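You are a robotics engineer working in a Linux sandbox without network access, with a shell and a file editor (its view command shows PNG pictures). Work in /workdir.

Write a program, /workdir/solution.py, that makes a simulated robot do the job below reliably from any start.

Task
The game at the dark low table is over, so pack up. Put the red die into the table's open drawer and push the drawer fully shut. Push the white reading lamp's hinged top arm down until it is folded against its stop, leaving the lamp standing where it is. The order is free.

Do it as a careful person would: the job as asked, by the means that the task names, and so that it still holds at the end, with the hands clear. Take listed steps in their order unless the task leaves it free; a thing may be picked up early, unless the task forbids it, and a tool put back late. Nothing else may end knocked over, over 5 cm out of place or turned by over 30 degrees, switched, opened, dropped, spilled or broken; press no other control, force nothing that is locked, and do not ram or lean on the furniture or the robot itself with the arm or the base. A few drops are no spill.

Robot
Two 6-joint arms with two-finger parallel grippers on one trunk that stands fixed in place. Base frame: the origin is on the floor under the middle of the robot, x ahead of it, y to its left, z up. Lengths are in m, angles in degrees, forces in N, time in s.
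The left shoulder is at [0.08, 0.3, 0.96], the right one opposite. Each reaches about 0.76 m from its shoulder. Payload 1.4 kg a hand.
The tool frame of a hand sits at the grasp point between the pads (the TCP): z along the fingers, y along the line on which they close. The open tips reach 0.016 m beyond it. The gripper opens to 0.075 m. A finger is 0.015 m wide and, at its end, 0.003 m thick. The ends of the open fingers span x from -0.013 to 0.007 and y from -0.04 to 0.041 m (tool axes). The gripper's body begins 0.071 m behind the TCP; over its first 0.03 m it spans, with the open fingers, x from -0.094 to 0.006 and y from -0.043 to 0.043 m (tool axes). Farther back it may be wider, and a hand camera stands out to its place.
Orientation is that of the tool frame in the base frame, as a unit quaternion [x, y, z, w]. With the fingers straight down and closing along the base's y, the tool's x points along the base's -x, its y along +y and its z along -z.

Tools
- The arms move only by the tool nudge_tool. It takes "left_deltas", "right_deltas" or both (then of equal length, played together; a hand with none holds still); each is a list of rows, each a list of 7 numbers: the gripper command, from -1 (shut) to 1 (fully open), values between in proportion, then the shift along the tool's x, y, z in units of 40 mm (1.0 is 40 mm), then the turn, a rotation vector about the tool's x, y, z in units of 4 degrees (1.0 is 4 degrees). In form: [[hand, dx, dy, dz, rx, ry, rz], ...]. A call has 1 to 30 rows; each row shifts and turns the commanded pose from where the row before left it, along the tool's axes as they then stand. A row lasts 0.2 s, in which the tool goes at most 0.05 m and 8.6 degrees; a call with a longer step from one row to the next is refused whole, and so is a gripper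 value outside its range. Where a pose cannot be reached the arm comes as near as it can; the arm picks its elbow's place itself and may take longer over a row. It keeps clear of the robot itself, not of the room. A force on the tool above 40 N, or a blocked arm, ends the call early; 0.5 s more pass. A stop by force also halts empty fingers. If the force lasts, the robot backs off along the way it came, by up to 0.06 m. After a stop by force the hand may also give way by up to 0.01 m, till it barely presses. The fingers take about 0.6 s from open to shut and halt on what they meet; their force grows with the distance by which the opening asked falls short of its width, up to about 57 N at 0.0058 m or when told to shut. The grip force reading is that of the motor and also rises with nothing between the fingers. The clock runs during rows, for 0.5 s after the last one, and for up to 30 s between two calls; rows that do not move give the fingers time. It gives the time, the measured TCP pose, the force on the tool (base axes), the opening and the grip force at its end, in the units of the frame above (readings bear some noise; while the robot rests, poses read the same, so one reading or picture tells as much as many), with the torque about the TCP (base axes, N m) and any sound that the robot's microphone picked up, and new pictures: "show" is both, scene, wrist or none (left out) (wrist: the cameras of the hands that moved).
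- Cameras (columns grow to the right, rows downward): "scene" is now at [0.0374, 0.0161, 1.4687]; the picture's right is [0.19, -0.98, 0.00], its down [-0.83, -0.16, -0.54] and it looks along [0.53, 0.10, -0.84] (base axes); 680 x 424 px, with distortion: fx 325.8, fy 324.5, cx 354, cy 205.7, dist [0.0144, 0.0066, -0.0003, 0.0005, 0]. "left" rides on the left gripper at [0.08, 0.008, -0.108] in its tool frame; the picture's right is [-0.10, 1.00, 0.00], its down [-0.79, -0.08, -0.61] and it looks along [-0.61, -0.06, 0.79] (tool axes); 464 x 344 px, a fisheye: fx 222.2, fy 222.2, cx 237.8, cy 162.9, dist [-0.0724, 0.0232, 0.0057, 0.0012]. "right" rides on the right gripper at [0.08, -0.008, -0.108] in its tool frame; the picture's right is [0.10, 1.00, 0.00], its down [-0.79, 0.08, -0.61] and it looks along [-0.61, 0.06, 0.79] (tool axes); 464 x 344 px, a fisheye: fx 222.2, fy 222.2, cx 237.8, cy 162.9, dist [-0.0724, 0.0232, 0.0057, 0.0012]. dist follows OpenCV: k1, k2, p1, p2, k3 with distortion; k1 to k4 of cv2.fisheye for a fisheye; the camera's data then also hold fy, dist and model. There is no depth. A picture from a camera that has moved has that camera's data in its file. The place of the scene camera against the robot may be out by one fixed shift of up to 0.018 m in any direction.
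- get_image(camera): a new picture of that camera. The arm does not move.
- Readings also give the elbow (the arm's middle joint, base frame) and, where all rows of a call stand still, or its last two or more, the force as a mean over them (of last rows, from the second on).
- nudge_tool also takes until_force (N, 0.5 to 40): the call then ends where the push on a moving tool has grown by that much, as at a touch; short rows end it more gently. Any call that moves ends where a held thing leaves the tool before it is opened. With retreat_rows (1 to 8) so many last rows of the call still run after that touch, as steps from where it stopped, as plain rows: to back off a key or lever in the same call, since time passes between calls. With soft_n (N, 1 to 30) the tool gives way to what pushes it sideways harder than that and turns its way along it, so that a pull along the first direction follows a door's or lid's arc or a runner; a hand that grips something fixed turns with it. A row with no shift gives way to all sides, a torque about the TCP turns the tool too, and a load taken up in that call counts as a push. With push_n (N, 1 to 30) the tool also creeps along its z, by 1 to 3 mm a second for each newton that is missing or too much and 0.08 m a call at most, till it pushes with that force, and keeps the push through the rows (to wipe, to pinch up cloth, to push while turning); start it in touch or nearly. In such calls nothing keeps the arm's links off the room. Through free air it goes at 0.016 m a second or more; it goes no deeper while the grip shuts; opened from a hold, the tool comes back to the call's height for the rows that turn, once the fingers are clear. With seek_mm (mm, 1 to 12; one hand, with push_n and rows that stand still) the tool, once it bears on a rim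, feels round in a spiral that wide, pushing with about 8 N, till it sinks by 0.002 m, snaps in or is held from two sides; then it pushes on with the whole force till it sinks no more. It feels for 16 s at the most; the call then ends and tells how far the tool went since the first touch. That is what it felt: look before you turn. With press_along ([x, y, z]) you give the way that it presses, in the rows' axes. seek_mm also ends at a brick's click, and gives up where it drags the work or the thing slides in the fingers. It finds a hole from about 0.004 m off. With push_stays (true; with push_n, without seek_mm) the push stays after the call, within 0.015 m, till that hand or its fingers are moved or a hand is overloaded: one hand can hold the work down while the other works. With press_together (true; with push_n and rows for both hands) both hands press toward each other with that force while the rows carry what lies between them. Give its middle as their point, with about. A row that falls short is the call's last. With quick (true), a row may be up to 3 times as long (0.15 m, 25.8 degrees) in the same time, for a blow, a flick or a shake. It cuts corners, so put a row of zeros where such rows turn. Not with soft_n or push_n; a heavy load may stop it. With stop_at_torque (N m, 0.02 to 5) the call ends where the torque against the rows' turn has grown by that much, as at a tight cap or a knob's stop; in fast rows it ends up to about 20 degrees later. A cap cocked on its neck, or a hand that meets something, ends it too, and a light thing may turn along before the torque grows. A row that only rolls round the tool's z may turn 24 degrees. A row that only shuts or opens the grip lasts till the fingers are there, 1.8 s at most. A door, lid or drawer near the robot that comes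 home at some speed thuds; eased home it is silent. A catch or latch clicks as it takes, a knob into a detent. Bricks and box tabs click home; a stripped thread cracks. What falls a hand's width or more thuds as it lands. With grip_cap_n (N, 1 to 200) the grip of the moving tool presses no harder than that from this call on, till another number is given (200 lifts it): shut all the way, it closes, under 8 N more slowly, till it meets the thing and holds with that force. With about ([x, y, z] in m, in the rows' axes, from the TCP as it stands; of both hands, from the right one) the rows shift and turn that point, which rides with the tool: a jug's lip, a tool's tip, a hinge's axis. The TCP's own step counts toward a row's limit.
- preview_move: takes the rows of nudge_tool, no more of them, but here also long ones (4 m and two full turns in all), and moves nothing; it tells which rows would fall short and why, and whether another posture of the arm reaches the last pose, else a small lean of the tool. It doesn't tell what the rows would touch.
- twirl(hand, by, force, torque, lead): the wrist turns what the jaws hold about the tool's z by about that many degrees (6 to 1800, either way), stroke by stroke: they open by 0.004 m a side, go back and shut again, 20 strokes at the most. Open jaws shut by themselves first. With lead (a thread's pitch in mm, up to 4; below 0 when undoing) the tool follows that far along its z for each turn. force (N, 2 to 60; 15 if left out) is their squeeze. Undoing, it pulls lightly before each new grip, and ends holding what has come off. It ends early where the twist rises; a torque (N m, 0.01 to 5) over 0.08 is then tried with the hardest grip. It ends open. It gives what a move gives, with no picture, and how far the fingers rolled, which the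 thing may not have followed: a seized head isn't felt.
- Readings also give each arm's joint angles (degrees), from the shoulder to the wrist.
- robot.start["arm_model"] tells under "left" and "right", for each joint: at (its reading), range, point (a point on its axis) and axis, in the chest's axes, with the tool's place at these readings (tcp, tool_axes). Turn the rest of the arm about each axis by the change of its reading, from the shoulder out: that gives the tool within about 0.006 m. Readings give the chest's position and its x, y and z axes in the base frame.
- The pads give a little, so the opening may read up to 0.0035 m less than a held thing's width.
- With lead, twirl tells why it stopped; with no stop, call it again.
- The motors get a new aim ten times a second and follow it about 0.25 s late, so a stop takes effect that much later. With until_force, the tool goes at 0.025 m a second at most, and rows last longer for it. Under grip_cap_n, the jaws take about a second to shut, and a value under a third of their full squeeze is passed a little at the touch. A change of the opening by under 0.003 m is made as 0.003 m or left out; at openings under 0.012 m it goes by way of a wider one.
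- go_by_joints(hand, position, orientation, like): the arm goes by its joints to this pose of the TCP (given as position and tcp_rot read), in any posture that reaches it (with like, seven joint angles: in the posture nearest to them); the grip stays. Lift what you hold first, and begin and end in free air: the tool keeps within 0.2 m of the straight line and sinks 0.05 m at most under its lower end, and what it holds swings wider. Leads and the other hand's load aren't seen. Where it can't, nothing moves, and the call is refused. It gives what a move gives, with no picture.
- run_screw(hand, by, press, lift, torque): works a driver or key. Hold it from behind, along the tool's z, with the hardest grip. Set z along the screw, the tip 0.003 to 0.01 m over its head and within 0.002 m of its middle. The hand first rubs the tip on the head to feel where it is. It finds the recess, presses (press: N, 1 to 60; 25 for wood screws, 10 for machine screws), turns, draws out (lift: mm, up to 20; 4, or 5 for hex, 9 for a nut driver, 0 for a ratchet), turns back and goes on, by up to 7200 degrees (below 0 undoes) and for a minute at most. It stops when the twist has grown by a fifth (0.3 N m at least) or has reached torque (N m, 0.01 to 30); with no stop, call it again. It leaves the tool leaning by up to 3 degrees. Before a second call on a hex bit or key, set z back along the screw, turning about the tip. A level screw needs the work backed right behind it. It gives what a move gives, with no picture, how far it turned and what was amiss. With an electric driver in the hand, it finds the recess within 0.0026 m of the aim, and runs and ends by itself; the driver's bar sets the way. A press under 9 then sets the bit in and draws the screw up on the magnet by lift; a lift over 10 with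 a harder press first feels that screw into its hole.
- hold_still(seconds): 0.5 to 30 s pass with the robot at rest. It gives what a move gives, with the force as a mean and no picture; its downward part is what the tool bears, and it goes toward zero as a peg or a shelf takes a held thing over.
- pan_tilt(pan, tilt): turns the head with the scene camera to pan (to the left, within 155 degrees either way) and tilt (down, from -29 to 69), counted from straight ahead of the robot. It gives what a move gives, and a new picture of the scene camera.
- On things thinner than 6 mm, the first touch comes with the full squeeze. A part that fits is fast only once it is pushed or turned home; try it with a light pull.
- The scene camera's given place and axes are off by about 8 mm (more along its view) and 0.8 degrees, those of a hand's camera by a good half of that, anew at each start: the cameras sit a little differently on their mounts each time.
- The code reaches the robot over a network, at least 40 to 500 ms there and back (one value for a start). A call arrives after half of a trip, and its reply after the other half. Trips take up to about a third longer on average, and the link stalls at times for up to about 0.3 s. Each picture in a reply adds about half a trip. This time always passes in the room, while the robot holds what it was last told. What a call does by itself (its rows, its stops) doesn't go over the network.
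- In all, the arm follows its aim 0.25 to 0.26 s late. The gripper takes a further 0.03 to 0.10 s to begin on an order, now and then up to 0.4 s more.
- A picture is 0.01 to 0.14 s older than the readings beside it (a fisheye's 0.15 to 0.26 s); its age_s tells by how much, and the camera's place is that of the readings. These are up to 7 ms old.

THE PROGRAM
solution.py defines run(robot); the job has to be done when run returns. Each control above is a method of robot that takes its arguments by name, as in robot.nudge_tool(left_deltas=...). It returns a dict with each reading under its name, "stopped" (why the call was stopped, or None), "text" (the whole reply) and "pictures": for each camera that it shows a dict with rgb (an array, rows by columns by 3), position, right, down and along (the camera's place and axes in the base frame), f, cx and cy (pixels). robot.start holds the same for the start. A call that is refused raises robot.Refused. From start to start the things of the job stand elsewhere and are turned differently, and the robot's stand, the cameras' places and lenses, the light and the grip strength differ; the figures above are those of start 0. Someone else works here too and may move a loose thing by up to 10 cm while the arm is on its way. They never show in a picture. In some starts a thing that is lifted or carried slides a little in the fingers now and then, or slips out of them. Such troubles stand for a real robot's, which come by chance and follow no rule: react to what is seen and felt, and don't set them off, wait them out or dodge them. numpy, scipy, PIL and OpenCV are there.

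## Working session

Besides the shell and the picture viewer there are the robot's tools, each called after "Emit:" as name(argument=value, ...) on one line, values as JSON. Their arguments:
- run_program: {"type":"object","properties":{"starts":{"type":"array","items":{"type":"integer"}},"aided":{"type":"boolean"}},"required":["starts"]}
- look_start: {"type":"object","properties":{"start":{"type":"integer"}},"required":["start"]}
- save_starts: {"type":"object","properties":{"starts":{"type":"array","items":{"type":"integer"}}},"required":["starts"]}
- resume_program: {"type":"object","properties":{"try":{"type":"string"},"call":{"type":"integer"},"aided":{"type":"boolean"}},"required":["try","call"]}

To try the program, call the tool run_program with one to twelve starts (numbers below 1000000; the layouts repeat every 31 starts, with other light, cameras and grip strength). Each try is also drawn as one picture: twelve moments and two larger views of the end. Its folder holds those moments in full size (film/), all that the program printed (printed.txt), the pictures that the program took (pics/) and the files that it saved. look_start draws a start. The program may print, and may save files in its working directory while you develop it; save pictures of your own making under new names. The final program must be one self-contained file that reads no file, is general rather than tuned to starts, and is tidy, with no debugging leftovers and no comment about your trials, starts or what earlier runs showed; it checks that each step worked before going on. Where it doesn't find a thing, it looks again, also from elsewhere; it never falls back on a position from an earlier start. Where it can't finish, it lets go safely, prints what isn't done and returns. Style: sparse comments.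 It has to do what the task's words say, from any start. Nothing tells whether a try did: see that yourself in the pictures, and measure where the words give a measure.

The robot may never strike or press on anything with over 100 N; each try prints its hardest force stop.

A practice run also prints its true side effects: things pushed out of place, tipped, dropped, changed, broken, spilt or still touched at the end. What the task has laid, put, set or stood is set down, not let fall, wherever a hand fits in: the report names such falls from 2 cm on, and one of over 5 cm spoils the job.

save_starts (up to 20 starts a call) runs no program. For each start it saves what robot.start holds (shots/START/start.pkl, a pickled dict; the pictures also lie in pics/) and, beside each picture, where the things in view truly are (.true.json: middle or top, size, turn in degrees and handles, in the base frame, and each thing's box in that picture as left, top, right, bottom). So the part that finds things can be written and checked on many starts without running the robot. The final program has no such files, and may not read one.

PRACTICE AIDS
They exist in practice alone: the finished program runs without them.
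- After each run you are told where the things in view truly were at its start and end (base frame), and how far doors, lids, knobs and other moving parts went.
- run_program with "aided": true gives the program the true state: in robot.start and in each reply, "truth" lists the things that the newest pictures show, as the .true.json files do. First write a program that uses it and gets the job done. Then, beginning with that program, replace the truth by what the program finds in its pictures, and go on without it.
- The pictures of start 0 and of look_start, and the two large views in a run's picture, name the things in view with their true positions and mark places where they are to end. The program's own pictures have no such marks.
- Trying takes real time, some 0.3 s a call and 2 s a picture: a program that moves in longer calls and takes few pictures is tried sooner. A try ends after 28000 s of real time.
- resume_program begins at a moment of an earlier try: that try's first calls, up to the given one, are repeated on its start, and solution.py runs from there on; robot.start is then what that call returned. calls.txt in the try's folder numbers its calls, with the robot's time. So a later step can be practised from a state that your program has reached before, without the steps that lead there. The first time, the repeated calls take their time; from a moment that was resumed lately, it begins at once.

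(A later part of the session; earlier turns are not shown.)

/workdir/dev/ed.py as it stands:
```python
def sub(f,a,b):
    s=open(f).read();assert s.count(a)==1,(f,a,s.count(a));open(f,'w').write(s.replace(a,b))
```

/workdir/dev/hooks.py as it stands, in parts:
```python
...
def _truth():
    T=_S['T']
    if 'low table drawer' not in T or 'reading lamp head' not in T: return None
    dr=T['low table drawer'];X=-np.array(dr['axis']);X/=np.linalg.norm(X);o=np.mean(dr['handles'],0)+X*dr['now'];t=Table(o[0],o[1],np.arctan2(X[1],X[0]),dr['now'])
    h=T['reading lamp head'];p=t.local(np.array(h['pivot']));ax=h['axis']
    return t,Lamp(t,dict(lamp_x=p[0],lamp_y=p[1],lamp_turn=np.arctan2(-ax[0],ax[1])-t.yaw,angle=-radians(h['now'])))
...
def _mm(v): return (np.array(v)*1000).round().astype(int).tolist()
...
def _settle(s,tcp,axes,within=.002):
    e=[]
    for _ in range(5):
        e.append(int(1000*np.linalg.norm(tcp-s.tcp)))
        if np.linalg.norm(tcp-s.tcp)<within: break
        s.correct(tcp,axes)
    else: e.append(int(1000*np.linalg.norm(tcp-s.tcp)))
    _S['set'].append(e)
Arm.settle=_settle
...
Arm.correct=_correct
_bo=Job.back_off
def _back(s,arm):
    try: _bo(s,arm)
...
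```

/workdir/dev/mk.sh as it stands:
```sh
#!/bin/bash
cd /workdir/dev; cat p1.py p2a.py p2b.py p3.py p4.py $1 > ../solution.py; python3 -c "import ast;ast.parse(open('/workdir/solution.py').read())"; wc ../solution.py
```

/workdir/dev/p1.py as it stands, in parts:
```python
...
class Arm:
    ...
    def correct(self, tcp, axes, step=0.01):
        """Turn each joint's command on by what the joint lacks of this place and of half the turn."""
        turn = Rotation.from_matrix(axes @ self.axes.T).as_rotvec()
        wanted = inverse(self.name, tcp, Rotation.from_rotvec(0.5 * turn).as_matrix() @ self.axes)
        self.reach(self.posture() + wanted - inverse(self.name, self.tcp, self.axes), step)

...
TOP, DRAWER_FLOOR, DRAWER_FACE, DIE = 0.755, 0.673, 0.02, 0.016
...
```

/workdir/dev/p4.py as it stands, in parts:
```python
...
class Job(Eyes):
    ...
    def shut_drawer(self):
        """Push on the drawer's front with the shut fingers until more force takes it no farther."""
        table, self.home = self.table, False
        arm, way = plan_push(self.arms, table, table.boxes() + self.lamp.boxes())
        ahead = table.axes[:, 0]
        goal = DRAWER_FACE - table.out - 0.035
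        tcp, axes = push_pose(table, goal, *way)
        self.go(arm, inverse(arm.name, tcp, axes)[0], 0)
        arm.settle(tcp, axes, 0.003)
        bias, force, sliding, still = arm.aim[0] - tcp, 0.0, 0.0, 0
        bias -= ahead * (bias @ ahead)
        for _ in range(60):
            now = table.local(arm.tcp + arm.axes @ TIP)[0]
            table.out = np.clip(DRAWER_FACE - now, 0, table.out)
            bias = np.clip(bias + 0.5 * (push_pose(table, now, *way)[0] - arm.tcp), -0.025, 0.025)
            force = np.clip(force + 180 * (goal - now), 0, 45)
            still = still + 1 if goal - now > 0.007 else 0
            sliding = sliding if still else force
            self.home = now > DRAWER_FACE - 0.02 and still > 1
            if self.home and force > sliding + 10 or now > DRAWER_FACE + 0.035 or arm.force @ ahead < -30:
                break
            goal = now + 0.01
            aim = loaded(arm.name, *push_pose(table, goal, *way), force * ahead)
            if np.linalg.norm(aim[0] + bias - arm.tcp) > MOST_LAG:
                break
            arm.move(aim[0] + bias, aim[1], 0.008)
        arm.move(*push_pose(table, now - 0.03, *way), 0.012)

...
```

```bash
cd /workdir/runs && cat 030_start31/log.txt | cut -c1-260; echo; grep -E "^right" 030_start0/trace.txt | tail -32 | cut -c1-260
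```

```text
table [586, -75] out 121 ('err', [-9, -16, 0], 'yaw 0.4', 120) home False
see ang 0.0 turn 0.4 at [185, -101, 0] | true 0.0 0.0 [184, -99] griperr [-7, -19, 0]
sight ang -0.8 turn -0.0 at [185, -101, -1] | true 0.0 0.0 [184, -99] griperr [-1, 1, 1]
sight ang -0.7 turn 0.0 at [185, -101, 0] | true 0.0 0.0 [184, -99] griperr [3, 0, 3]
 pushed to 65.6 hinge 1.26 lag 82
see ang 65.1 turn 0.6 at [184, -100, 0] | true 64.0 -0.4 [184, -99] griperr [6, 0, -1]
sight ang 66.1 turn -0.0 at [184, -100, 3] | true 64.0 -0.4 [184, -99] griperr [9, 0, 0]
 stop: lag before 85 asked 85 step 3 dq [2.0, -2.0, 3.0, 5.0, 1.0, 1.0] rot 12 F [-1.1 -0.4  0. ]
Interrupted: stopped in row 1 (right hand): the arm was blocked; the commanded pose is now the measured one [('fold_lamp', 1012), ('turn_head', 1036), ('move', 228), ('reach', 225)]
see ang 87.6 turn -1.9 at [184, -102, 0] | true 85.5 -2.0 [185, -99] griperr [8, -1, 0]
die [180, 216, 763] ('err', [3, 1, 0]) 
die [178, 208, 760] ('err', [2, -6, -3]) ('tcp', [2, 11, 74])
die [178, 209, 761] ('err', [2, -5, -2]) ('tcp', [1, 1, 72])
die [177, 210, 761] ('err', [1, -5, -2]) ('tcp', [3, -2, 32])
die [176, 210, 762] ('err', [0, -5, -1]) ('tcp', [2, -2, 2])
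 grip left 15
die [45, 136, 763] ('err', [2, 0, 0]) 
table [582, -55] out 121 ('err', [2, 2, 0], 'yaw 0.4', 120) home False
die [49, 136, 765] ('err', [6, 1, 2]) ('tcp', [-4, 0, 70])
die [49, 135, 766] ('err', [6, -1, 3]) ('tcp', [1, 2, 66])
die [50, 136, 766] ('err', [6, 0, 3]) ('tcp', [-2, -1, 25])
die [47, 138, 767] ('err', [4, 2, 4]) ('tcp', [5, -2, 3])
die [47, 139, 768] ('err', [4, 3, 5]) ('tcp', [0, -1, 2])
 grip right 15
die [-19, -44, 681] ('err', [3, -2, 0]) 
table [582, -55] out 120 ('err', [2, 2, 0], 'yaw 0.4', 120) home False
 stop: lag before 38 asked 43 step 5 dq [4.0, -0.0, -5.0, 5.0, -10.0, -1.0] rot 6 F [-6.9 -1.3  3.7]
Interrupted: stopped in row 1 (right hand): the force on the tool passed its limit at 40 N (the readings are from after the stop); the commanded pose is now the measured one [('shut_drawer', 1148), ('move', 228), ('reach', 225), ('_follow', 1248)]
table [582, -55] out 2 ('err', [3, 2, 0], 'yaw 0.4', 0) home True
see ang 87.6 turn -2.2 at [184, -102, 0] | true 85.5 -2.0 [186, -99] griperr [8, 0, 0]
Done.
[[9, 0], [53, 14, 3, 3, 1], [5, 1], [52, 3, 4, 5, 9, 0], [3], [3], [41, 3], [12, 2, 4, 1], [18, 11, 1], [4, 1], [4, 5, 1], [5, 13, 16, 15, 9, 2], [36, 10, 8, 8, 8, 0], [5, 6, 5, 9, 6, 12], [13, 9, 11, 9, 4, 5], [18, 17, 4, 1], [50, 8, 0], [3, 1]]

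right _settle n8 err [3, 0, 20] rot [0.9, -2.0, -0.2] q [17.2, 20.8, 26.5, 24.1, 17.0, -9.0] lag [0.1, 1.5, 1.4, -1.4, -0.2, 0.3] cmd [-0.1, 0.5, -2.8, 2.2, 0.1, 0.1] got [0.0, 0.9, -2.2, 1.3, -0.1, 0.4] -> [-1, -1, -3]
right _settle n8 err [-1, -1, -3] rot [0.1, -0.5, 0.0] q [17.2, 21.7, 24.3, 25.4, 16.9, -8.6] lag [-0.0, 1.1, 0.8, -0.5, -0.0, 0.0] cmd [-0.1, 0.7, 2.2, -1.8, 0.1, -0.1] got [-0.1, 0.2, 1.3, -1.0, 0.0, 0.1] -> [0, 0, 1]
right _settle n9 err [43, 29, -6] rot [0.0, -0.6, 0.4] q [18.3, 25.1, 56.4, -26.6, 13.6, -0.8] lag [0.1, -0.9, -0.6, -0.8, 0.3, -0.2] cmd [1.3, -16.4, -32.6, 15.9, -1.1, 0.0] got [1.2, -15.8, -31.5, 14.3, -0.6, -0.1] -> [0, 0, -6]
right _settle n9 err [0, 0, -6] rot [-0.3, 0.8, -0.2] q [19.5, 9.3, 24.9, -12.3, 13.0, -0.9] lag [0.2, -1.5, -1.7, 0.7, -0.2, -0.1] cmd [0.0, -0.7, -0.6, 0.3, -0.1, 0.0] got [0.0, -1.0, -0.6, -0.1, -0.0, 0.0] -> [0, 0, 3]
right _settle n9 err [0, 0, 3] rot [-0.2, 0.4, -0.2] q [19.5, 8.2, 24.3, -12.4, 12.9, -0.9] lag [0.3, -1.2, -1.7, 1.1, -0.3, -0.1] cmd [0.0, 0.3, -0.2, 0.7, -0.1, -0.0] got [0.1, 0.2, 0.0, 0.7, -0.1, -0.1] -> [1, -1, 4]
right _settle n9 err [1, -1, 4] rot [0.1, -0.1, -0.2] q [19.6, 8.4, 24.3, -11.7, 12.8, -1.0] lag [0.2, -1.0, -1.9, 1.1, -0.3, 0.0] cmd [-0.1, 0.2, -0.5, 0.6, 0.0, 0.0] got [-0.1, -0.1, -1.3, 1.1, 0.1, -0.0] -> [0, -1, 0]
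right _settle n19 err [1, 1, -6] rot [-0.3, 0.2, -0.4] q [39.0, 26.4, 26.4, 61.6, 0.4, -0.3] lag [0.1, -1.2, -1.2, 0.3, -0.4, 0.3] cmd [0.0, -0.8, -0.4, -0.2, -0.2, 0.2] got [0.0, -0.6, -0.3, -0.2, -0.1, 0.1] -> [0, 0, -1]
right _settle n20 err [1, -2, -4] rot [-0.3, 0.3, 0.0] q [38.7, 22.8, 19.7, 65.1, 5.0, -9.4] lag [-0.2, -0.6, -0.4, 0.2, 0.1, -0.2] cmd [-0.2, -0.1, 0.7, -0.5, 0.1, -0.2] got [-0.1, -0.1, 0.1, -0.2, 0.0, -0.1] -> [0, -1, -2]
right _settle n21 err [1, -3, -41] rot [-0.2, 0.3, 0.0] q [38.6, 22.7, 19.9, 64.8, 4.9, -9.5] lag [-0.3, -0.5, 0.1, -0.1, 0.2, -0.2] cmd [-0.3, -0.5, 8.3, -8.6, 0.2, -0.3] got [-0.3, -0.4, 8.0, -8.6, 0.1, -0.3] -> [-2, -1, -3]
right _settle n22 err [-1, 0, -11] rot [-0.1, 0.5, 0.2] q [38.4, 22.2, 28.0, 56.2, 4.9, -9.7] lag [-0.3, -0.6, 0.3, -0.0, 0.4, -0.3] cmd [0.1, -0.5, 1.4, -1.7, 0.1, 0.0] got [-0.1, -0.2, 1.7, -1.5, 0.4, -0.1] -> [1, 1, -1]
right sink n22 err [1, 1, -13] rot [-0.1, -0.0, 0.0] q [38.3, 22.0, 29.8, 54.7, 5.3, -9.8] lag [-0.1, -0.9, -0.0, -0.2, 0.1, -0.2] cmd [0.1, -1.4, 0.2, -1.6, -0.1, 0.0] got [0.0, -0.9, 0.9, -2.1, 0.0, 0.0] -> [0, 0, -1]
right sink n22 err [0, 0, -6] rot [-0.3, 0.1, -0.0] q [38.3, 21.1, 30.7, 52.5, 5.3, -9.7] lag [-0.1, -1.3, -0.8, 0.4, 0.0, -0.2] cmd [0.0, -0.6, 0.1, -0.6, -0.1, 0.0] got [0.0, -0.5, -0.1, -0.4, -0.1, 0.1] -> [-1, 0, -2]
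right sink n22 err [-1, 0, -6] rot [-0.2, 0.2, 0.1] q [38.3, 20.6, 30.6, 52.1, 5.2, -9.6] lag [-0.1, -1.5, -0.6, 0.2, 0.1, -0.3] cmd [0.0, -0.4, 0.5, -0.8, -0.0, -0.0] got [-0.0, -0.1, -0.3, 0.1, 0.0, -0.0] -> [-1, 0, -6]
right sink n22 err [0, 0, -6] rot [-0.2, 0.2, 0.1] q [38.3, 20.5, 30.4, 52.3, 5.2, -9.7] lag [-0.0, -1.8, 0.1, -0.7, 0.0, -0.3] cmd [0.0, -0.7, -0.0, -0.5, -0.0, -0.1] got [0.1, -0.1, -0.1, -0.3, -0.1, -0.0] -> [0, -1, -5]
right _settle n23 err [0, 0, 18] rot [0.0, 0.0, 0.0] q [38.4, 20.4, 30.4, 51.8, 5.0, -10.2] lag [-0.1, -1.5, -0.4, 0.6, 0.2, 0.2] cmd [0.0, 1.2, -1.8, 3.0, 0.0, -0.0] got [-0.2, -0.2, -2.3, 3.7, 0.1, -0.0] -> [3, 4, 12]
right _settle n23 err [3, 4, 12] rot [1.0, -1.3, 0.1] q [38.2, 20.2, 28.1, 55.5, 5.0, -10.2] lag [0.1, -0.2, 0.1, -0.1, 0.2, 0.2] cmd [0.2, -0.1, -2.7, 1.8, -0.1, 0.1] got [0.2, 0.1, -1.6, 1.2, -0.1, 0.2] -> [2, 1, 3]
right carry n23 err [27, -36, 0] rot [2.3, -2.1, -1.2] q [38.4, 20.3, 26.4, 56.7, 4.9, -10.0] lag [0.1, -0.4, -1.0, 0.4, 0.2, 0.1] cmd [-4.7, 2.3, 4.9, -3.8, 2.2, -3.5] got [-4.5, 0.7, 3.3, -2.6, 2.1, -3.3] -> [2, 0, 8]
right carry n23 err [29, -36, 9] rot [4.2, -4.0, -1.7] q [33.9, 21.0, 29.8, 54.0, 7.0, -13.4] lag [-0.1, 1.3, 0.6, -0.7, 0.3, -0.0] cmd [-4.9, 2.4, 3.6, -3.5, 2.6, -3.3] got [-4.9, 2.6, 4.2, -3.8, 2.8, -3.0] -> [2, 0, 1]
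right carry n23 err [28, -36, 2] rot [4.2, -4.4, -2.0] q [29.0, 23.6, 34.0, 50.2, 9.8, -16.4] lag [-0.1, 1.1, 0.0, -0.3, 0.1, -0.3] cmd [-4.9, 0.6, 1.8, -3.5, 2.7, -3.0] got [-4.9, 1.0, 2.2, -4.1, 2.5, -3.2] -> [-2, 0, -2]
right carry n23 err [25, -36, -2] rot [4.5, -3.6, -2.2] q [24.1, 24.6, 36.2, 46.1, 12.3, -19.6] lag [-0.1, 0.7, -0.4, 0.2, 0.3, -0.0] cmd [-4.7, -0.6, 0.3, -2.9, 3.1, -2.3] got [-4.6, -0.1, 0.1, -2.1, 3.2, -2.2] -> [1, -1, -5]
right _settle n23 err [-34, -36, -5] rot [2.2, -1.8, -1.2] q [19.5, 24.5, 36.2, 44.0, 15.5, -21.8] lag [-0.2, 0.2, -0.1, -0.5, 0.2, -0.1] cmd [-2.7, 12.4, 26.0, -14.4, 1.8, -1.4] got [-2.6, 11.7, 25.6, -14.7, 1.5, -1.3] -> [-1, 0, 5]
right _settle n23 err [-1, 0, 5] rot [1.3, -1.0, -0.4] q [16.8, 36.2, 61.9, 29.4, 17.0, -23.1] lag [-0.3, 1.0, 0.2, -0.3, 0.5, -0.2] cmd [-0.1, 1.1, 1.4, -1.1, 0.3, 0.4] got [-0.0, 1.1, 1.3, -0.9, 0.3, 0.2] -> [0, 0, 0]
right sink n23 err [0, 0, -20] rot [0.8, -0.6, -0.4] q [16.8, 37.2, 63.2, 28.5, 17.3, -22.9] lag [-0.3, 1.0, 0.3, -0.4, 0.6, -0.0] cmd [-0.1, -2.1, 1.3, -3.8, 0.2, 0.3] got [-0.2, -0.3, 1.5, -4.3, 0.5, 0.1] -> [-6, -2, -17]
right sink n23 err [0, 0, -20] rot [-0.4, 1.7, -0.5] q [16.6, 37.0, 64.7, 24.2, 17.8, -22.8] lag [-0.3, -0.9, 0.1, 0.0, 0.2, 0.2] cmd [0.0, -2.8, -0.7, -1.2, -0.1, 0.2] got [-0.1, -2.9, 0.1, -1.3, 0.0, 0.3] -> [5, 2, 6]
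right sink n23 err [-1, 0, -20] rot [-0.0, 0.0, -0.2] q [16.6, 34.1, 64.8, 22.8, 17.9, -22.6] lag [-0.2, -0.7, -0.7, 0.1, 0.2, 0.2] cmd [0.1, -2.3, 0.7, -3.0, -0.1, 0.1] got [-0.0, -2.3, -0.0, -2.9, 0.1, -0.1] -> [-4, -1, -4]
right sink n23 err [-4, -1, -20] rot [-0.2, 0.6, -0.3] q [16.5, 31.8, 64.8, 20.0, 17.9, -22.7] lag [-0.1, -0.7, -0.0, -0.0, -0.0, 0.4] cmd [0.1, -2.1, 1.0, -2.8, -0.1, 0.2] got [-0.0, -2.1, 0.9, -2.9, 0.0, 0.3] -> [-1, 0, -1]
right sink n23 err [-1, 0, -20] rot [-0.3, 0.4, -0.1] q [16.5, 29.7, 65.7, 17.1, 18.0, -22.4] lag [-0.0, -0.7, 0.1, -0.0, -0.2, 0.3] cmd [0.0, -2.8, -0.4, -2.1, -0.1, 0.0] got [0.1, -2.6, 0.2, -2.7, -0.2, 0.0] -> [1, 0, 0]
right sink n23 err [1, 0, -14] rot [-0.2, 0.3, -0.1] q [16.6, 27.1, 65.8, 14.4, 17.8, -22.4] lag [-0.1, -0.9, -0.5, 0.5, -0.2, 0.3] cmd [-0.0, -2.4, -1.3, -1.0, -0.1, 0.0] got [-0.0, -2.2, -0.8, -0.6, 0.1, 0.2] -> [4, 1, 1]
right sink n23 err [4, 1, -6] rot [-0.1, -0.6, 0.1] q [16.6, 24.8, 65.0, 13.9, 17.9, -22.2] lag [-0.0, -1.1, -0.9, 0.1, -0.3, 0.1] cmd [0.0, -1.5, -1.4, -0.3, -0.1, -0.1] got [0.0, -1.3, -2.4, 0.1, 0.0, -0.2] -> [-5, -2, -6]
right sink n23 err [0, 0, -6] rot [-0.3, 0.4, -0.1] q [16.6, 23.5, 62.6, 14.0, 17.9, -22.3] lag [-0.1, -1.2, 0.1, -0.3, -0.4, 0.2] cmd [0.0, -1.0, -0.7, -0.1, -0.1, 0.0] got [0.0, -0.4, -0.7, -0.1, -0.1, 0.0] -> [-3, -1, -6]
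right carry n23 err [0, 0, 40] rot [-0.6, 1.1, -0.1] q [16.6, 23.2, 62.0, 13.5, 18.0, -22.3] lag [-0.0, -0.4, 0.6, 1.0, -0.6, 0.1] cmd [0.0, 5.6, 0.4, 5.7, -0.2, -0.0] got [-0.0, 4.2, 1.3, 5.4, -0.4, 0.1] -> [9, 4, 17]
right _settle n25 err [-4, 2, -2] rot [0.5, 0.1, 0.7] q [-11.0, 9.1, 84.6, -50.0, 52.2, 78.9] lag [0.0, -0.6, -0.1, -0.5, 0.9, 0.2] cmd [0.1, -0.5, 0.3, -0.8, 0.3, 0.2] got [0.1, -0.6, -0.2, -0.4, 0.5, 0.2] -> [-1, 0, 0]
```

```bash
cd /workdir/runs && grep -E "^right" 030_start31/trace.txt | awk '/n2[0-9]/' | sed -n 1,70p | cut -c7-230 | grep -v sink | head -42; tail -45 030_start31/calls.txt | tr '\n' ';'
```

```text
_settle n20 err [1, -2, -36] rot [0.2, -0.3, -0.1] q [37.7, 19.0, 12.9, 70.1, 10.1, -19.4] lag [-0.1, 1.1, 2.4, -1.6, 0.1, -0.1] cmd [-0.2, 1.5, 11.2, -9.9, 0.0, -0.1] got [-0.2, 1.6, 13.3, -11.0, 0.0, -0.0] -> [4, 3, 9]
_settle n20 err [4, 3, 9] rot [0.6, -0.9, 0.0] q [37.5, 20.6, 26.2, 59.2, 10.1, -19.4] lag [-0.1, 0.9, 0.3, -0.6, 0.1, -0.2] cmd [-0.0, -0.9, -3.7, 2.3, -0.0, -0.1] got [0.0, 0.2, -2.9, 1.3, -0.1, 0.1] -> [-3, -2, -7]
_settle n20 err [-3, -2, -7] rot [-0.4, 0.5, 0.1] q [37.5, 20.8, 23.4, 60.5, 9.9, -19.3] lag [-0.2, -0.2, -0.5, 0.4, 0.3, -0.3] cmd [-0.0, 0.7, 3.1, -2.0, 0.1, -0.1] got [-0.1, 0.2, 3.5, -1.9, 0.2, -0.4] -> [2, 3, 7]
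_settle n20 err [2, 3, 7] rot [0.4, -0.5, -0.2] q [37.4, 21.0, 26.8, 58.6, 10.1, -19.7] lag [-0.1, 0.3, -0.9, 0.3, 0.1, 0.0] cmd [0.1, -0.8, -3.2, 2.1, -0.0, 0.2] got [0.1, 0.2, -2.8, 1.6, -0.1, 0.1] -> [-2, -2, -8]
_settle n20 err [-2, -2, -8] rot [-0.4, 0.7, -0.1] q [37.5, 21.2, 24.0, 60.1, 10.0, -19.6] lag [-0.2, -0.7, -1.3, 0.8, 0.2, 0.0] cmd [-0.0, 0.4, 2.7, -1.8, 0.0, 0.1] got [-0.1, -0.3, 1.2, -0.9, 0.1, -0.1] -> [0, 0, 1]
_settle n21 err [0, 3, -5] rot [0.1, -0.2, -0.3] q [37.4, 20.9, 25.9, 59.0, 10.2, -19.7] lag [-0.1, 0.1, -0.6, 0.1, 0.0, 0.2] cmd [0.2, -0.9, -0.5, -0.5, -0.1, 0.3] got [0.2, 0.2, 0.4, -1.2, -0.3, 0.6] -> [-2, -1, -6]
_settle n21 err [-2, -1, -6] rot [-0.4, 0.5, 0.2] q [37.6, 21.0, 26.2, 57.8, 9.9, -19.2] lag [-0.1, -1.0, -1.5, 0.7, 0.2, -0.1] cmd [0.0, -0.2, 1.0, -0.9, 0.0, -0.1] got [0.0, -0.5, -0.7, 0.2, 0.3, -0.2] -> [-2, -2, -5]
_settle n21 err [-2, -2, -5] rot [-0.6, 0.5, -0.1] q [37.6, 20.5, 25.5, 58.0, 10.2, -19.3] lag [-0.1, -0.7, 0.3, -0.3, -0.0, 0.0] cmd [-0.0, 0.4, 1.8, -1.1, -0.1, -0.0] got [-0.1, -0.4, 2.2, -1.4, -0.0, 0.0] -> [2, 2, 9]
_settle n21 err [2, 2, 9] rot [0.2, -0.5, 0.1] q [37.5, 20.2, 27.7, 56.6, 10.1, -19.3] lag [0.0, 0.1, -0.1, -0.0, -0.0, -0.1] cmd [0.1, -0.4, -2.9, 2.2, -0.1, -0.0] got [0.2, -0.1, -3.2, 2.1, 0.1, -0.0] -> [-1, -3, -5]
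_settle n21 err [-1, -3, -5] rot [-0.4, 0.3, -0.1] q [37.7, 20.1, 24.5, 58.8, 10.2, -19.3] lag [-0.1, -0.3, 0.2, 0.1, -0.2, -0.1] cmd [-0.1, 0.6, 2.4, -1.5, -0.1, -0.1] got [0.0, 0.0, 3.3, -1.6, -0.3, 0.0] -> [5, 3, 11]
_settle n22 err [-7, -3, 10] rot [-0.3, 0.4, -0.0] q [37.6, 18.9, 27.1, 55.0, 10.0, -19.4] lag [-0.0, -0.7, 0.4, 0.5, -0.0, -0.2] cmd [0.2, 3.7, 5.0, -1.1, -0.1, 0.2] got [0.1, 2.5, 4.7, -2.1, 0.0, -0.1] -> [-2, 0, 9]
_settle n22 err [-2, 0, 9] rot [-0.2, 0.3, -0.2] q [37.7, 21.4, 31.9, 53.0, 10.0, -19.5] lag [0.1, 0.4, 0.6, 1.5, -0.1, 0.1] cmd [0.1, 1.1, -0.0, 1.2, -0.1, 0.2] got [0.0, 0.9, 0.6, 2.7, -0.0, 0.0] -> [7, 6, 6]
_settle n22 err [7, 6, 6] rot [1.3, -1.6, -0.2] q [37.7, 22.4, 32.5, 55.7, 10.0, -19.5] lag [0.1, 0.6, -0.0, -0.0, -0.2, 0.3] cmd [0.1, -1.9, -4.9, 2.0, -0.0, 0.2] got [0.0, -0.4, -3.9, 1.5, -0.1, 0.4] -> [-1, 0, -9]
_settle n22 err [-1, 0, -9] rot [0.1, -0.1, 0.1] q [37.7, 21.9, 28.6, 57.2, 9.9, -19.1] lag [0.2, -0.9, -1.1, 0.5, -0.1, 0.1] cmd [0.1, 0.2, 2.5, -2.4, 0.0, -0.0] got [-0.0, -0.2, 0.9, -1.4, 0.1, 0.0] -> [-2, -1, -4]
_settle n22 err [-2, -1, -4] rot [-0.1, 0.0, 0.1] q [37.7, 21.8, 29.5, 55.8, 9.9, -19.1] lag [0.3, -0.5, 0.5, -0.5, -0.2, 0.1] cmd [0.1, 0.5, 1.9, -1.3, -0.0, -0.0] got [0.0, -0.1, 1.7, -1.1, -0.0, 0.0] -> [1, 1, 5]
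_settle n23 err [0, 0, 18] rot [0.0, 0.0, 0.0] q [37.8, 22.0, 33.6, 51.1, 9.7, -19.2] lag [0.2, -1.5, -0.8, 0.9, 0.4, 0.1] cmd [-0.0, 1.3, -1.6, 2.9, 0.0, 0.0] got [0.0, -0.1, -0.9, 2.5, 0.0, -0.0] -> [5, 3, 17]
_settle n23 err [5, 3, 17] rot [1.0, -1.3, -0.1] q [37.9, 21.9, 32.7, 53.6, 9.7, -19.3] lag [0.2, -0.1, -1.5, 1.4, 0.4, 0.1] cmd [-0.0, -0.0, -3.7, 2.8, 0.0, 0.0] got [-0.0, 0.0, -4.6, 4.2, 0.1, -0.0] -> [1, 0, -4]
_settle n23 err [1, 0, -4] rot [0.7, -0.9, -0.1] q [37.9, 22.0, 28.1, 57.7, 9.7, -19.3] lag [0.2, -0.2, -0.6, 0.0, 0.4, 0.1] cmd [-0.0, 0.3, 1.8, -2.0, -0.0, 0.0] got [0.0, 0.4, 2.3, -2.8, -0.1, 0.3] -> [0, -1, 1]
carry n23 err [27, -35, 0] rot [2.3, -1.7, -3.4] q [37.9, 22.4, 30.4, 54.9, 9.7, -19.0] lag [0.1, -0.3, -1.1, 0.8, 0.4, -0.1] cmd [-4.7, 1.5, 3.3, -2.7, 1.8, -2.5] got [-4.5, 0.2, 2.0, -1.3, 1.6, -2.4] -> [3, 1, 7]
carry n23 err [31, -35, 7] rot [4.3, -3.6, -5.2] q [33.4, 22.7, 32.4, 53.6, 11.3, -21.5] lag [-0.1, 0.9, 0.2, -0.6, 0.6, -0.2] cmd [-4.8, 1.3, 1.8, -2.8, 1.8, -1.6] got [-4.6, 1.2, 1.9, -2.9, 1.8, -1.6] -> [1, -2, 1]
carry n23 err [29, -37, 1] rot [4.5, -3.5, -6.3] q [28.7, 23.9, 34.3, 50.7, 13.1, -23.1] lag [-0.3, 0.9, 0.1, -0.5, 0.6, -0.2] cmd [-4.9, 0.5, 1.8, -3.7, 2.0, -1.0] got [-5.1, 1.0, 2.3, -4.1, 2.2, -1.1] -> [-1, 0, -3]
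carry n23 err [26, -35, -3] rot [4.3, -3.0, -6.6] q [23.7, 24.9, 36.6, 46.6, 15.3, -24.2] lag [-0.2, 0.5, -0.4, -0.1, 0.4, -0.0] cmd [-4.5, -1.0, -0.3, -2.8, 1.9, -0.2] got [-4.6, -0.1, -0.1, -2.7, 1.8, -0.4] -> [-2, 1, -8]
_settle n23 err [-36, -34, -8] rot [2.1, -0.8, -3.3] q [19.1, 24.8, 36.5, 43.9, 17.1, -24.6] lag [-0.1, -0.4, -0.6, -0.2, 0.4, 0.1] cmd [-2.4, 12.2, 26.2, -14.6, 1.1, -0.1] got [-2.3, 11.1, 25.6, -14.3, 1.1, -0.2] -> [1, 0, 
_settle n23 err [1, 0, 8] rot [1.3, -1.2, -1.8] q [16.8, 35.9, 62.1, 29.6, 18.2, -24.7] lag [-0.1, 0.7, -0.0, -0.5, 0.4, 0.2] cmd [-0.1, 1.2, 0.8, -0.7, -0.1, 0.9] got [-0.1, 0.9, 0.4, -0.4, 0.1, 0.8] -> [0, -1, 1]
carry n23 err [0, 0, 40] rot [-0.5, 0.5, -0.0] q [16.6, 23.6, 63.2, 13.3, 18.3, -22.6] lag [-0.1, -0.6, 0.1, 0.8, -0.2, -0.2] cmd [0.1, 5.7, 0.9, 5.2, -0.2, -0.0] got [0.0, 4.2, 1.0, 5.8, 0.0, -0.2] -> [9, 3, 16]
_settle n25 err [-1, 3, -2] rot [0.4, 0.2, 0.7] q [-11.0, 9.1, 84.4, -49.8, 52.7, 78.8] lag [0.3, -0.7, -0.8, 0.2, 0.6, 0.2] cmd [0.3, -0.6, -0.4, -0.2, 0.1, 0.2] got [0.4, -0.4, -0.6, 0.3, 0.3, -0.1] -> [-1, -1, -1]
197 252.8 s nudge_tool;198 253.6 s nudge_tool;199 254.4 s nudge_tool;200 255.5 s nudge_tool;201 256.3 s nudge_tool;202 258.0 s nudge_tool;203 259.2 s nudge_tool;204 265.9 s nudge_tool;205 266.8 s nudge_tool;206 267.6 s go_by_joints;207 267.7 s get_image;208 268.2 s get_image;209 275.7 s nudge_tool;210 276.5 s nudge_tool;211 277.4 s nudge_tool;212 278.4 s nudge_tool;213 279.4 s nudge_tool;214 280.5 s nudge_tool;215 281.5 s nudge_tool;216 282.4 s nudge_tool;217 283.2 s nudge_tool;218 284.1 s nudge_tool;219 284.9 s nudge_tool;220 286.0 s nudge_tool;221 287.0 s nudge_tool;222 288.1 s nudge_tool;223 289.1 s nudge_tool;224 290.1 s nudge_tool;225 291.2 s nudge_tool;226 292.2 s nudge_tool;227 293.3 s nudge_tool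;228 294.3 s nudge_tool;229 295.4 s nudge_tool;230 296.4 s nudge_tool;231 297.2 s nudge_tool;232 298.1 s nudge_tool;233 298.9 s nudge_tool;234 299.8 s nudge_tool;235 300.9 s nudge_tool;236 302.2 s nudge_tool;237 309.0 s nudge_tool;238 310.0 s nudge_tool;239 310.9 s go_by_joints;240 311.1 s get_image;241 311.4 s get_image;
```

```bash
cd /workdir/dev && python3 - <<'E'
from ed import sub
sub('p1.py','''        for _ in range(5):
            if np.linalg.norm(tcp - self.tcp) < within:
                break
            self.correct(tcp, axes)
''','''        miss = np.zeros(3)
        for _ in range(5):
            miss, last = tcp - self.tcp, miss
            if np.linalg.norm(miss) < within:
                break
            self.correct(self.tcp + miss * (0.6 if miss @ last < 0 else 1), axes)
''')
sub('hooks.py','''    e=[]
    for _ in range(5):
        e.append(int(1000*np.linalg.norm(tcp-s.tcp)))
        if np.linalg.norm(tcp-s.tcp)<within: break
        s.correct(tcp,axes)
''','''    e=[];miss=np.zeros(3)
    for _ in range(5):
        e.append(int(1000*np.linalg.norm(tcp-s.tcp)));miss,last=tcp-s.tcp,miss
        if np.linalg.norm(tcp-s.tcp)<within: break
        s.correct(s.tcp+miss*(.6 if miss@last<0 else 1),axes)
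''')
sub('hooks.py','''_bo=Job.back_off
''','''_m=Arm.move
def _move(s,*a,**k):
    f=sys._getframe(1)
    if f.f_code.co_name=='shut_drawer':
        L=f.f_locals;T=_truth()
        open('push.txt','a').write('now %.0f force %.1f sliding %.1f still %d lag %s bias %s read %s true %s\\n'%(1000*L['now'],L['force'],L['sliding'],L['still'],_mm((s.aim[0]-s.tcp)@L['table'].axes),_mm(L['bias']@L['table'].axes),(s.force@L['table'].axes).round(1).tolist(),T and _mm(T[0].out)))
    _m(s,*a,**k)
Arm.move=_move
_bo=Job.back_off
''')
E
./mk.sh hooks.py
```

```text
 1275  7543 63748 ../solution.py
```

Emit:
resume_program(try="030_start31", call=207, aided=true)

```text
start 31: the program ran to its end; ended at 332 s after 51 calls; force stops 1, the hardest at 40 N; side effects: none; picture: runs/031_start31/film.png
truly, at the start (base frame, m): dice middle [0.554, 0.221, 0.763], turned 92.0 degrees; inside of the low table drawer top [0.624, -0.016, 0.673], turned -45.0 degrees; low table drawer middle [0.6, -0.039, 0.683], slid to 0.12 (shut 0.0, open 0.22); reading lamp head middle [0.722, -0.059, 1.047], turned to -0.0 degrees (shut -86.0, open 0.0); coaster middle [0.546, -0.008, 0.676], turned -45.0 degrees; cushion middle [0.543, 0.559, 0.564]; reading lamp key middle [0.716, -0.019, 0.776], slid to -0.0 (shut 0.0, open 0.001)
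truly, at the end (base frame, m): low table drawer middle [0.685, 0.046, 0.683], slid to 0.0 (shut 0.0, open 0.22); reading lamp head middle [0.778, -0.002, 0.962], turned to -85.5 degrees (shut -86.0, open 0.0)
truly, parts that move: low table drawer slides from 0 (shut) to 220 (open) mm: 120 at the start, -0 to 120 on the way, 0 at the end; reading lamp head turns from -86 (shut) to 0 (open) degrees: -0 at the start, -85.5 to -0 on the way, -85.5 at the end; reading lamp key slides from 0 (shut) to 1 (open) mm: -0 at the start, -0 to -0 on the way, -0 at the end
Interrupted: stopped in row 1 (right hand): the force on the tool passed its limit at 40 N (the readings are from after the stop) [('shut_drawer', 1150), ('_move', 1248), ('move', 228), ('reach', 225)]
Done.
```

```bash
cd /workdir/runs && cat 031_start31/push.txt; cat 031_start31/log.txt | cut -c1-200
```

```text
now -135 force 0.0 sliding 0.0 still 0 lag [-2, 4, -6] bias [0, 4, -5] read [-0.8, -0.6, 1.7] true 120
now -125 force 0.0 sliding 0.0 still 0 lag [-1, 2, -5] bias [0, 3, -5] read [-2.3, 1.1, 4.4] true 120
now -114 force 0.0 sliding 0.0 still 0 lag [-1, 2, -6] bias [0, 3, -6] read [-2.4, 1.3, 3.3] true 120
now -104 force 0.1 sliding 0.1 still 0 lag [0, 2, -5] bias [0, 2, -5] read [-2.0, 0.9, 4.3] true 120
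now -95 force 0.1 sliding 0.1 still 0 lag [1, 2, -5] bias [0, 2, -5] read [-3.2, 1.6, 4.5] true 120
now -92 force 1.5 sliding 0.1 still 1 lag [8, 2, -5] bias [0, 2, -5] read [-9.1, 3.5, 6.8] true 120
now -90 force 2.9 sliding 0.1 still 2 lag [11, 1, -2] bias [0, 2, -5] read [-9.9, 1.9, 6.5] true 120
now -86 force 4.1 sliding 4.1 still 0 lag [13, 1, 0] bias [0, 2, -5] read [-10.0, 1.8, 5.2] true 120
now -81 force 4.9 sliding 4.9 still 0 lag [13, 0, 3] bias [0, 1, -5] read [-9.2, 0.2, 5.0] true 120
now -75 force 5.6 sliding 5.6 still 0 lag [14, 0, 5] bias [0, 1, -6] read [-10.3, 3.0, 6.1] true 120
now -68 force 6.1 sliding 6.1 still 0 lag [15, 0, 6] bias [0, 1, -6] read [-9.0, 1.5, 3.9] true 120
now -60 force 6.5 sliding 6.5 still 0 lag [15, 0, 7] bias [0, 1, -6] read [-12.3, 3.2, 7.2] true 120
now -51 force 6.7 sliding 6.7 still 0 lag [15, 0, 7] bias [0, 1, -7] read [-10.9, 4.5, 5.7] true 120
now -42 force 6.8 sliding 6.8 still 0 lag [15, 0, 7] bias [0, 0, -8] read [-10.6, 3.0, 5.5] true 120
now -32 force 6.8 sliding 6.8 still 0 lag [15, 0, 7] bias [0, 0, -8] read [-10.0, 2.8, 4.5] true 120
now -21 force 6.7 sliding 6.7 still 0 lag [14, 0, 7] bias [0, 0, -9] read [-10.0, 2.3, 5.1] true 120
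now -10 force 6.4 sliding 6.4 still 0 lag [13, 0, 5] bias [0, 0, -10] read [-10.3, 1.9, 5.8] true 120
now 2 force 6.2 sliding 6.2 still 0 lag [13, 0, 4] bias [0, -1, -11] read [-13.2, 5.5, 8.7] true 120
now 14 force 5.8 sliding 5.8 still 0 lag [12, 0, 3] bias [0, -1, -12] read [-14.1, 4.8, 10.7] true 120
now 25 force 5.6 sliding 5.6 still 0 lag [11, 1, 1] bias [0, -1, -13] read [-11.8, 3.3, 6.6] true 120
now 29 force 6.7 sliding 6.7 still 0 lag [19, 0, 0] bias [0, -1, -13] read [-17.6, 3.2, 6.1] true 120
now 29 force 8.4 sliding 6.7 still 1 lag [24, 1, 3] bias [1, -2, -14] read [-23.2, 5.9, 9.7] true 120
now 29 force 10.2 sliding 6.7 still 2 lag [28, 1, 7] bias [1, -2, -15] read [-27.0, 7.9, 13.7] true 120
now 29 force 12.0 sliding 6.7 still 3 lag [32, 1, 11] bias [1, -3, -16] read [-25.7, 5.6, 9.9] true 120
now 30 force 13.7 sliding 6.7 still 4 lag [35, 2, 15] bias [1, -4, -17] read [-28.3, 6.2, 10.3] true 120
now 30 force 15.4 sliding 6.7 still 5 lag [38, 2, 18] bias [1, -4, -18] read [-23.0, -1.9, 0.0] true 120
table [588, -78] out 121 ('err', [-10, -19, 0], 'yaw 0.4', 120) home False
see ang 87.4 turn 83.5 at [164, -80, 0] | true 85.5 -2.0 [185, -99] griperr [-17, -7, 0]
die [-19, -44, 681] ('err', [-10, -22, 0]) 
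table [588, -78] out 122 ('err', [-10, -19, 0], 'yaw 0.4', 120) home False
 stop: lag before 42 asked 47 step 5 dq [4.0, 2.0, -3.0, 3.0, -10.0, -0.0] rot 6 F [-0.9  0.5  0.2]
Interrupted: stopped in row 1 (right hand): the force on the tool passed its limit at 40 N (the readings are from after the stop); the commanded pose is now the measured one [('shut_drawer', 1150), ('
table [588, -78] out 0 ('err', [-9, -19, 0], 'yaw 0.4', 0) home True
see ang 87.4 turn 83.6 at [165, -80, 0] | true 85.5 -2.0 [186, -99] griperr [-17, -7, 0]
Done.
[[5, 2]]
```

```bash
cd /workdir/runs && head -16 030_start0/log.txt | cut -c1-200; tail -1 030_start0/log.txt;  head -12 030_start7/log.txt | cut -c1-200
```

```text
table [599, -53] out 121 ('err', [15, -9, 0], 'yaw -0.1', 120) home False
see ang 0.4 turn 0.8 at [185, -102, 0] | true 0.0 0.0 [184, -99] griperr [16, -14, -1]
sight ang -0.9 turn -0.1 at [185, -102, -2] | true 0.0 0.0 [184, -99] griperr [0, 0, 1]
sight ang -0.9 turn -0.0 at [185, -102, 0] | true 0.0 0.0 [184, -99] griperr [3, 0, 3]
 pushed to 65.5 hinge 1.37 lag 84
see ang 63.9 turn -0.7 at [184, -100, 0] | true 62.8 -2.0 [185, -99] griperr [4, -1, -1]
sight ang 65.7 turn -1.5 at [184, -100, 4] | true 62.8 -2.0 [185, -99] griperr [7, 0, 0]
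 stop: lag before 84 asked 88 step 4 dq [1.0, -3.0, 2.0, 6.0, 0.0, 1.0] rot 12 F [-0.5 -0.2 -0.5]
Interrupted: stopped in row 1 (right hand): the arm was blocked; the commanded pose is now the measured one [('fold_lamp', 1012), ('turn_head', 1036), ('move', 228), ('reach', 225)]
see ang 86.5 turn -4.6 at [185, -101, 0] | true 84.9 -5.7 [186, -99] griperr [5, -1, 0]
 stop: lag before 85 asked 89 step 4 dq [1.0, -4.0, 1.0, 7.0, -0.0, 1.0] rot 12 F [ 2.4  0.8 -1. ]
Interrupted: stopped in row 1 (right hand): the arm was blocked; the commanded pose is now the measured one [('fold_lamp', 1012), ('turn_head', 1036), ('move', 228), ('reach', 225)]
see ang 87.7 turn -5.8 at [186, -101, 0] | true 85.9 -6.1 [187, -99] griperr [5, -1, 0]
die [180, 216, 763] ('err', [4, 1, 0]) 
die [178, 208, 760] ('err', [2, -7, -3]) ('tcp', [3, 9, 72])
die [178, 208, 760] ('err', [2, -7, -3]) ('tcp', [0, 0, 70])
[[4], [56, 2, 1], [4], [57, 7, 20, 3, 1], [3], [52, 5, 2, 4, 0], [1], [5, 0], [40, 2], [11, 0], [18, 11, 2], [5, 3], [5, 1], [4, 2], [41, 3], [10, 1], [18, 12, 3], [49, 4, 0], [4, 1]]table [514, 65] out 121 ('err', [-11, -16, 0], 'yaw -0.7', 120) home False
see ang -0.1 turn -0.0 at [185, -102, 0] | true 0.0 0.0 [184, -100] griperr [-12, -17, 0]
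sight ang -0.3 turn -0.0 at [185, -102, 6] | true 0.0 0.0 [184, -100] griperr [0, 2, 7]
sight ang -0.8 turn -0.0 at [185, -102, 9] | true 0.0 0.0 [184, -100] griperr [2, 4, 12]
 pushed to 64.0 hinge 1.19 lag 115
see ang 62.0 turn 0.6 at [182, -101, 0] | true 60.5 -0.4 [182, -100] griperr [5, 2, -2]
sight ang 63.3 turn -0.4 at [182, -101, 12] | true 60.5 -0.4 [182, -100] griperr [6, 4, 8]
 pushed to 90.8 hinge 1.08 lag 115
see ang 87.6 turn 0.2 at [178, -102, 0] | true 85.9 0.0 [179, -100] griperr [2, 2, 0]
die [170, 140, 763] ('err', [3, 6, 0]) 
table [511, 86] out 121 ('err', [1, 1, 0], 'yaw -0.7', 120) home False
die [164, 142, 763] ('err', [-1, 2, 0]) ('tcp', [6, -2, 70])
```

```bash
cd /workdir/dev && python3 - <<'E'
from ed import sub
sub('p4.py','''            if self.home and force > sliding + 10 or now > DRAWER_FACE + 0.035 or arm.force @ ahead < -30:
                break
''','''            firm = force > sliding + 9 or force > sliding + 4 and np.linalg.norm(arm.force) > 24
            if self.home and firm or now > DRAWER_FACE + 0.035 or arm.force @ ahead < -30:
                break
''')
E
./mk.sh hooks.py
```

```text
 1276  7556 63829 ../solution.py
```

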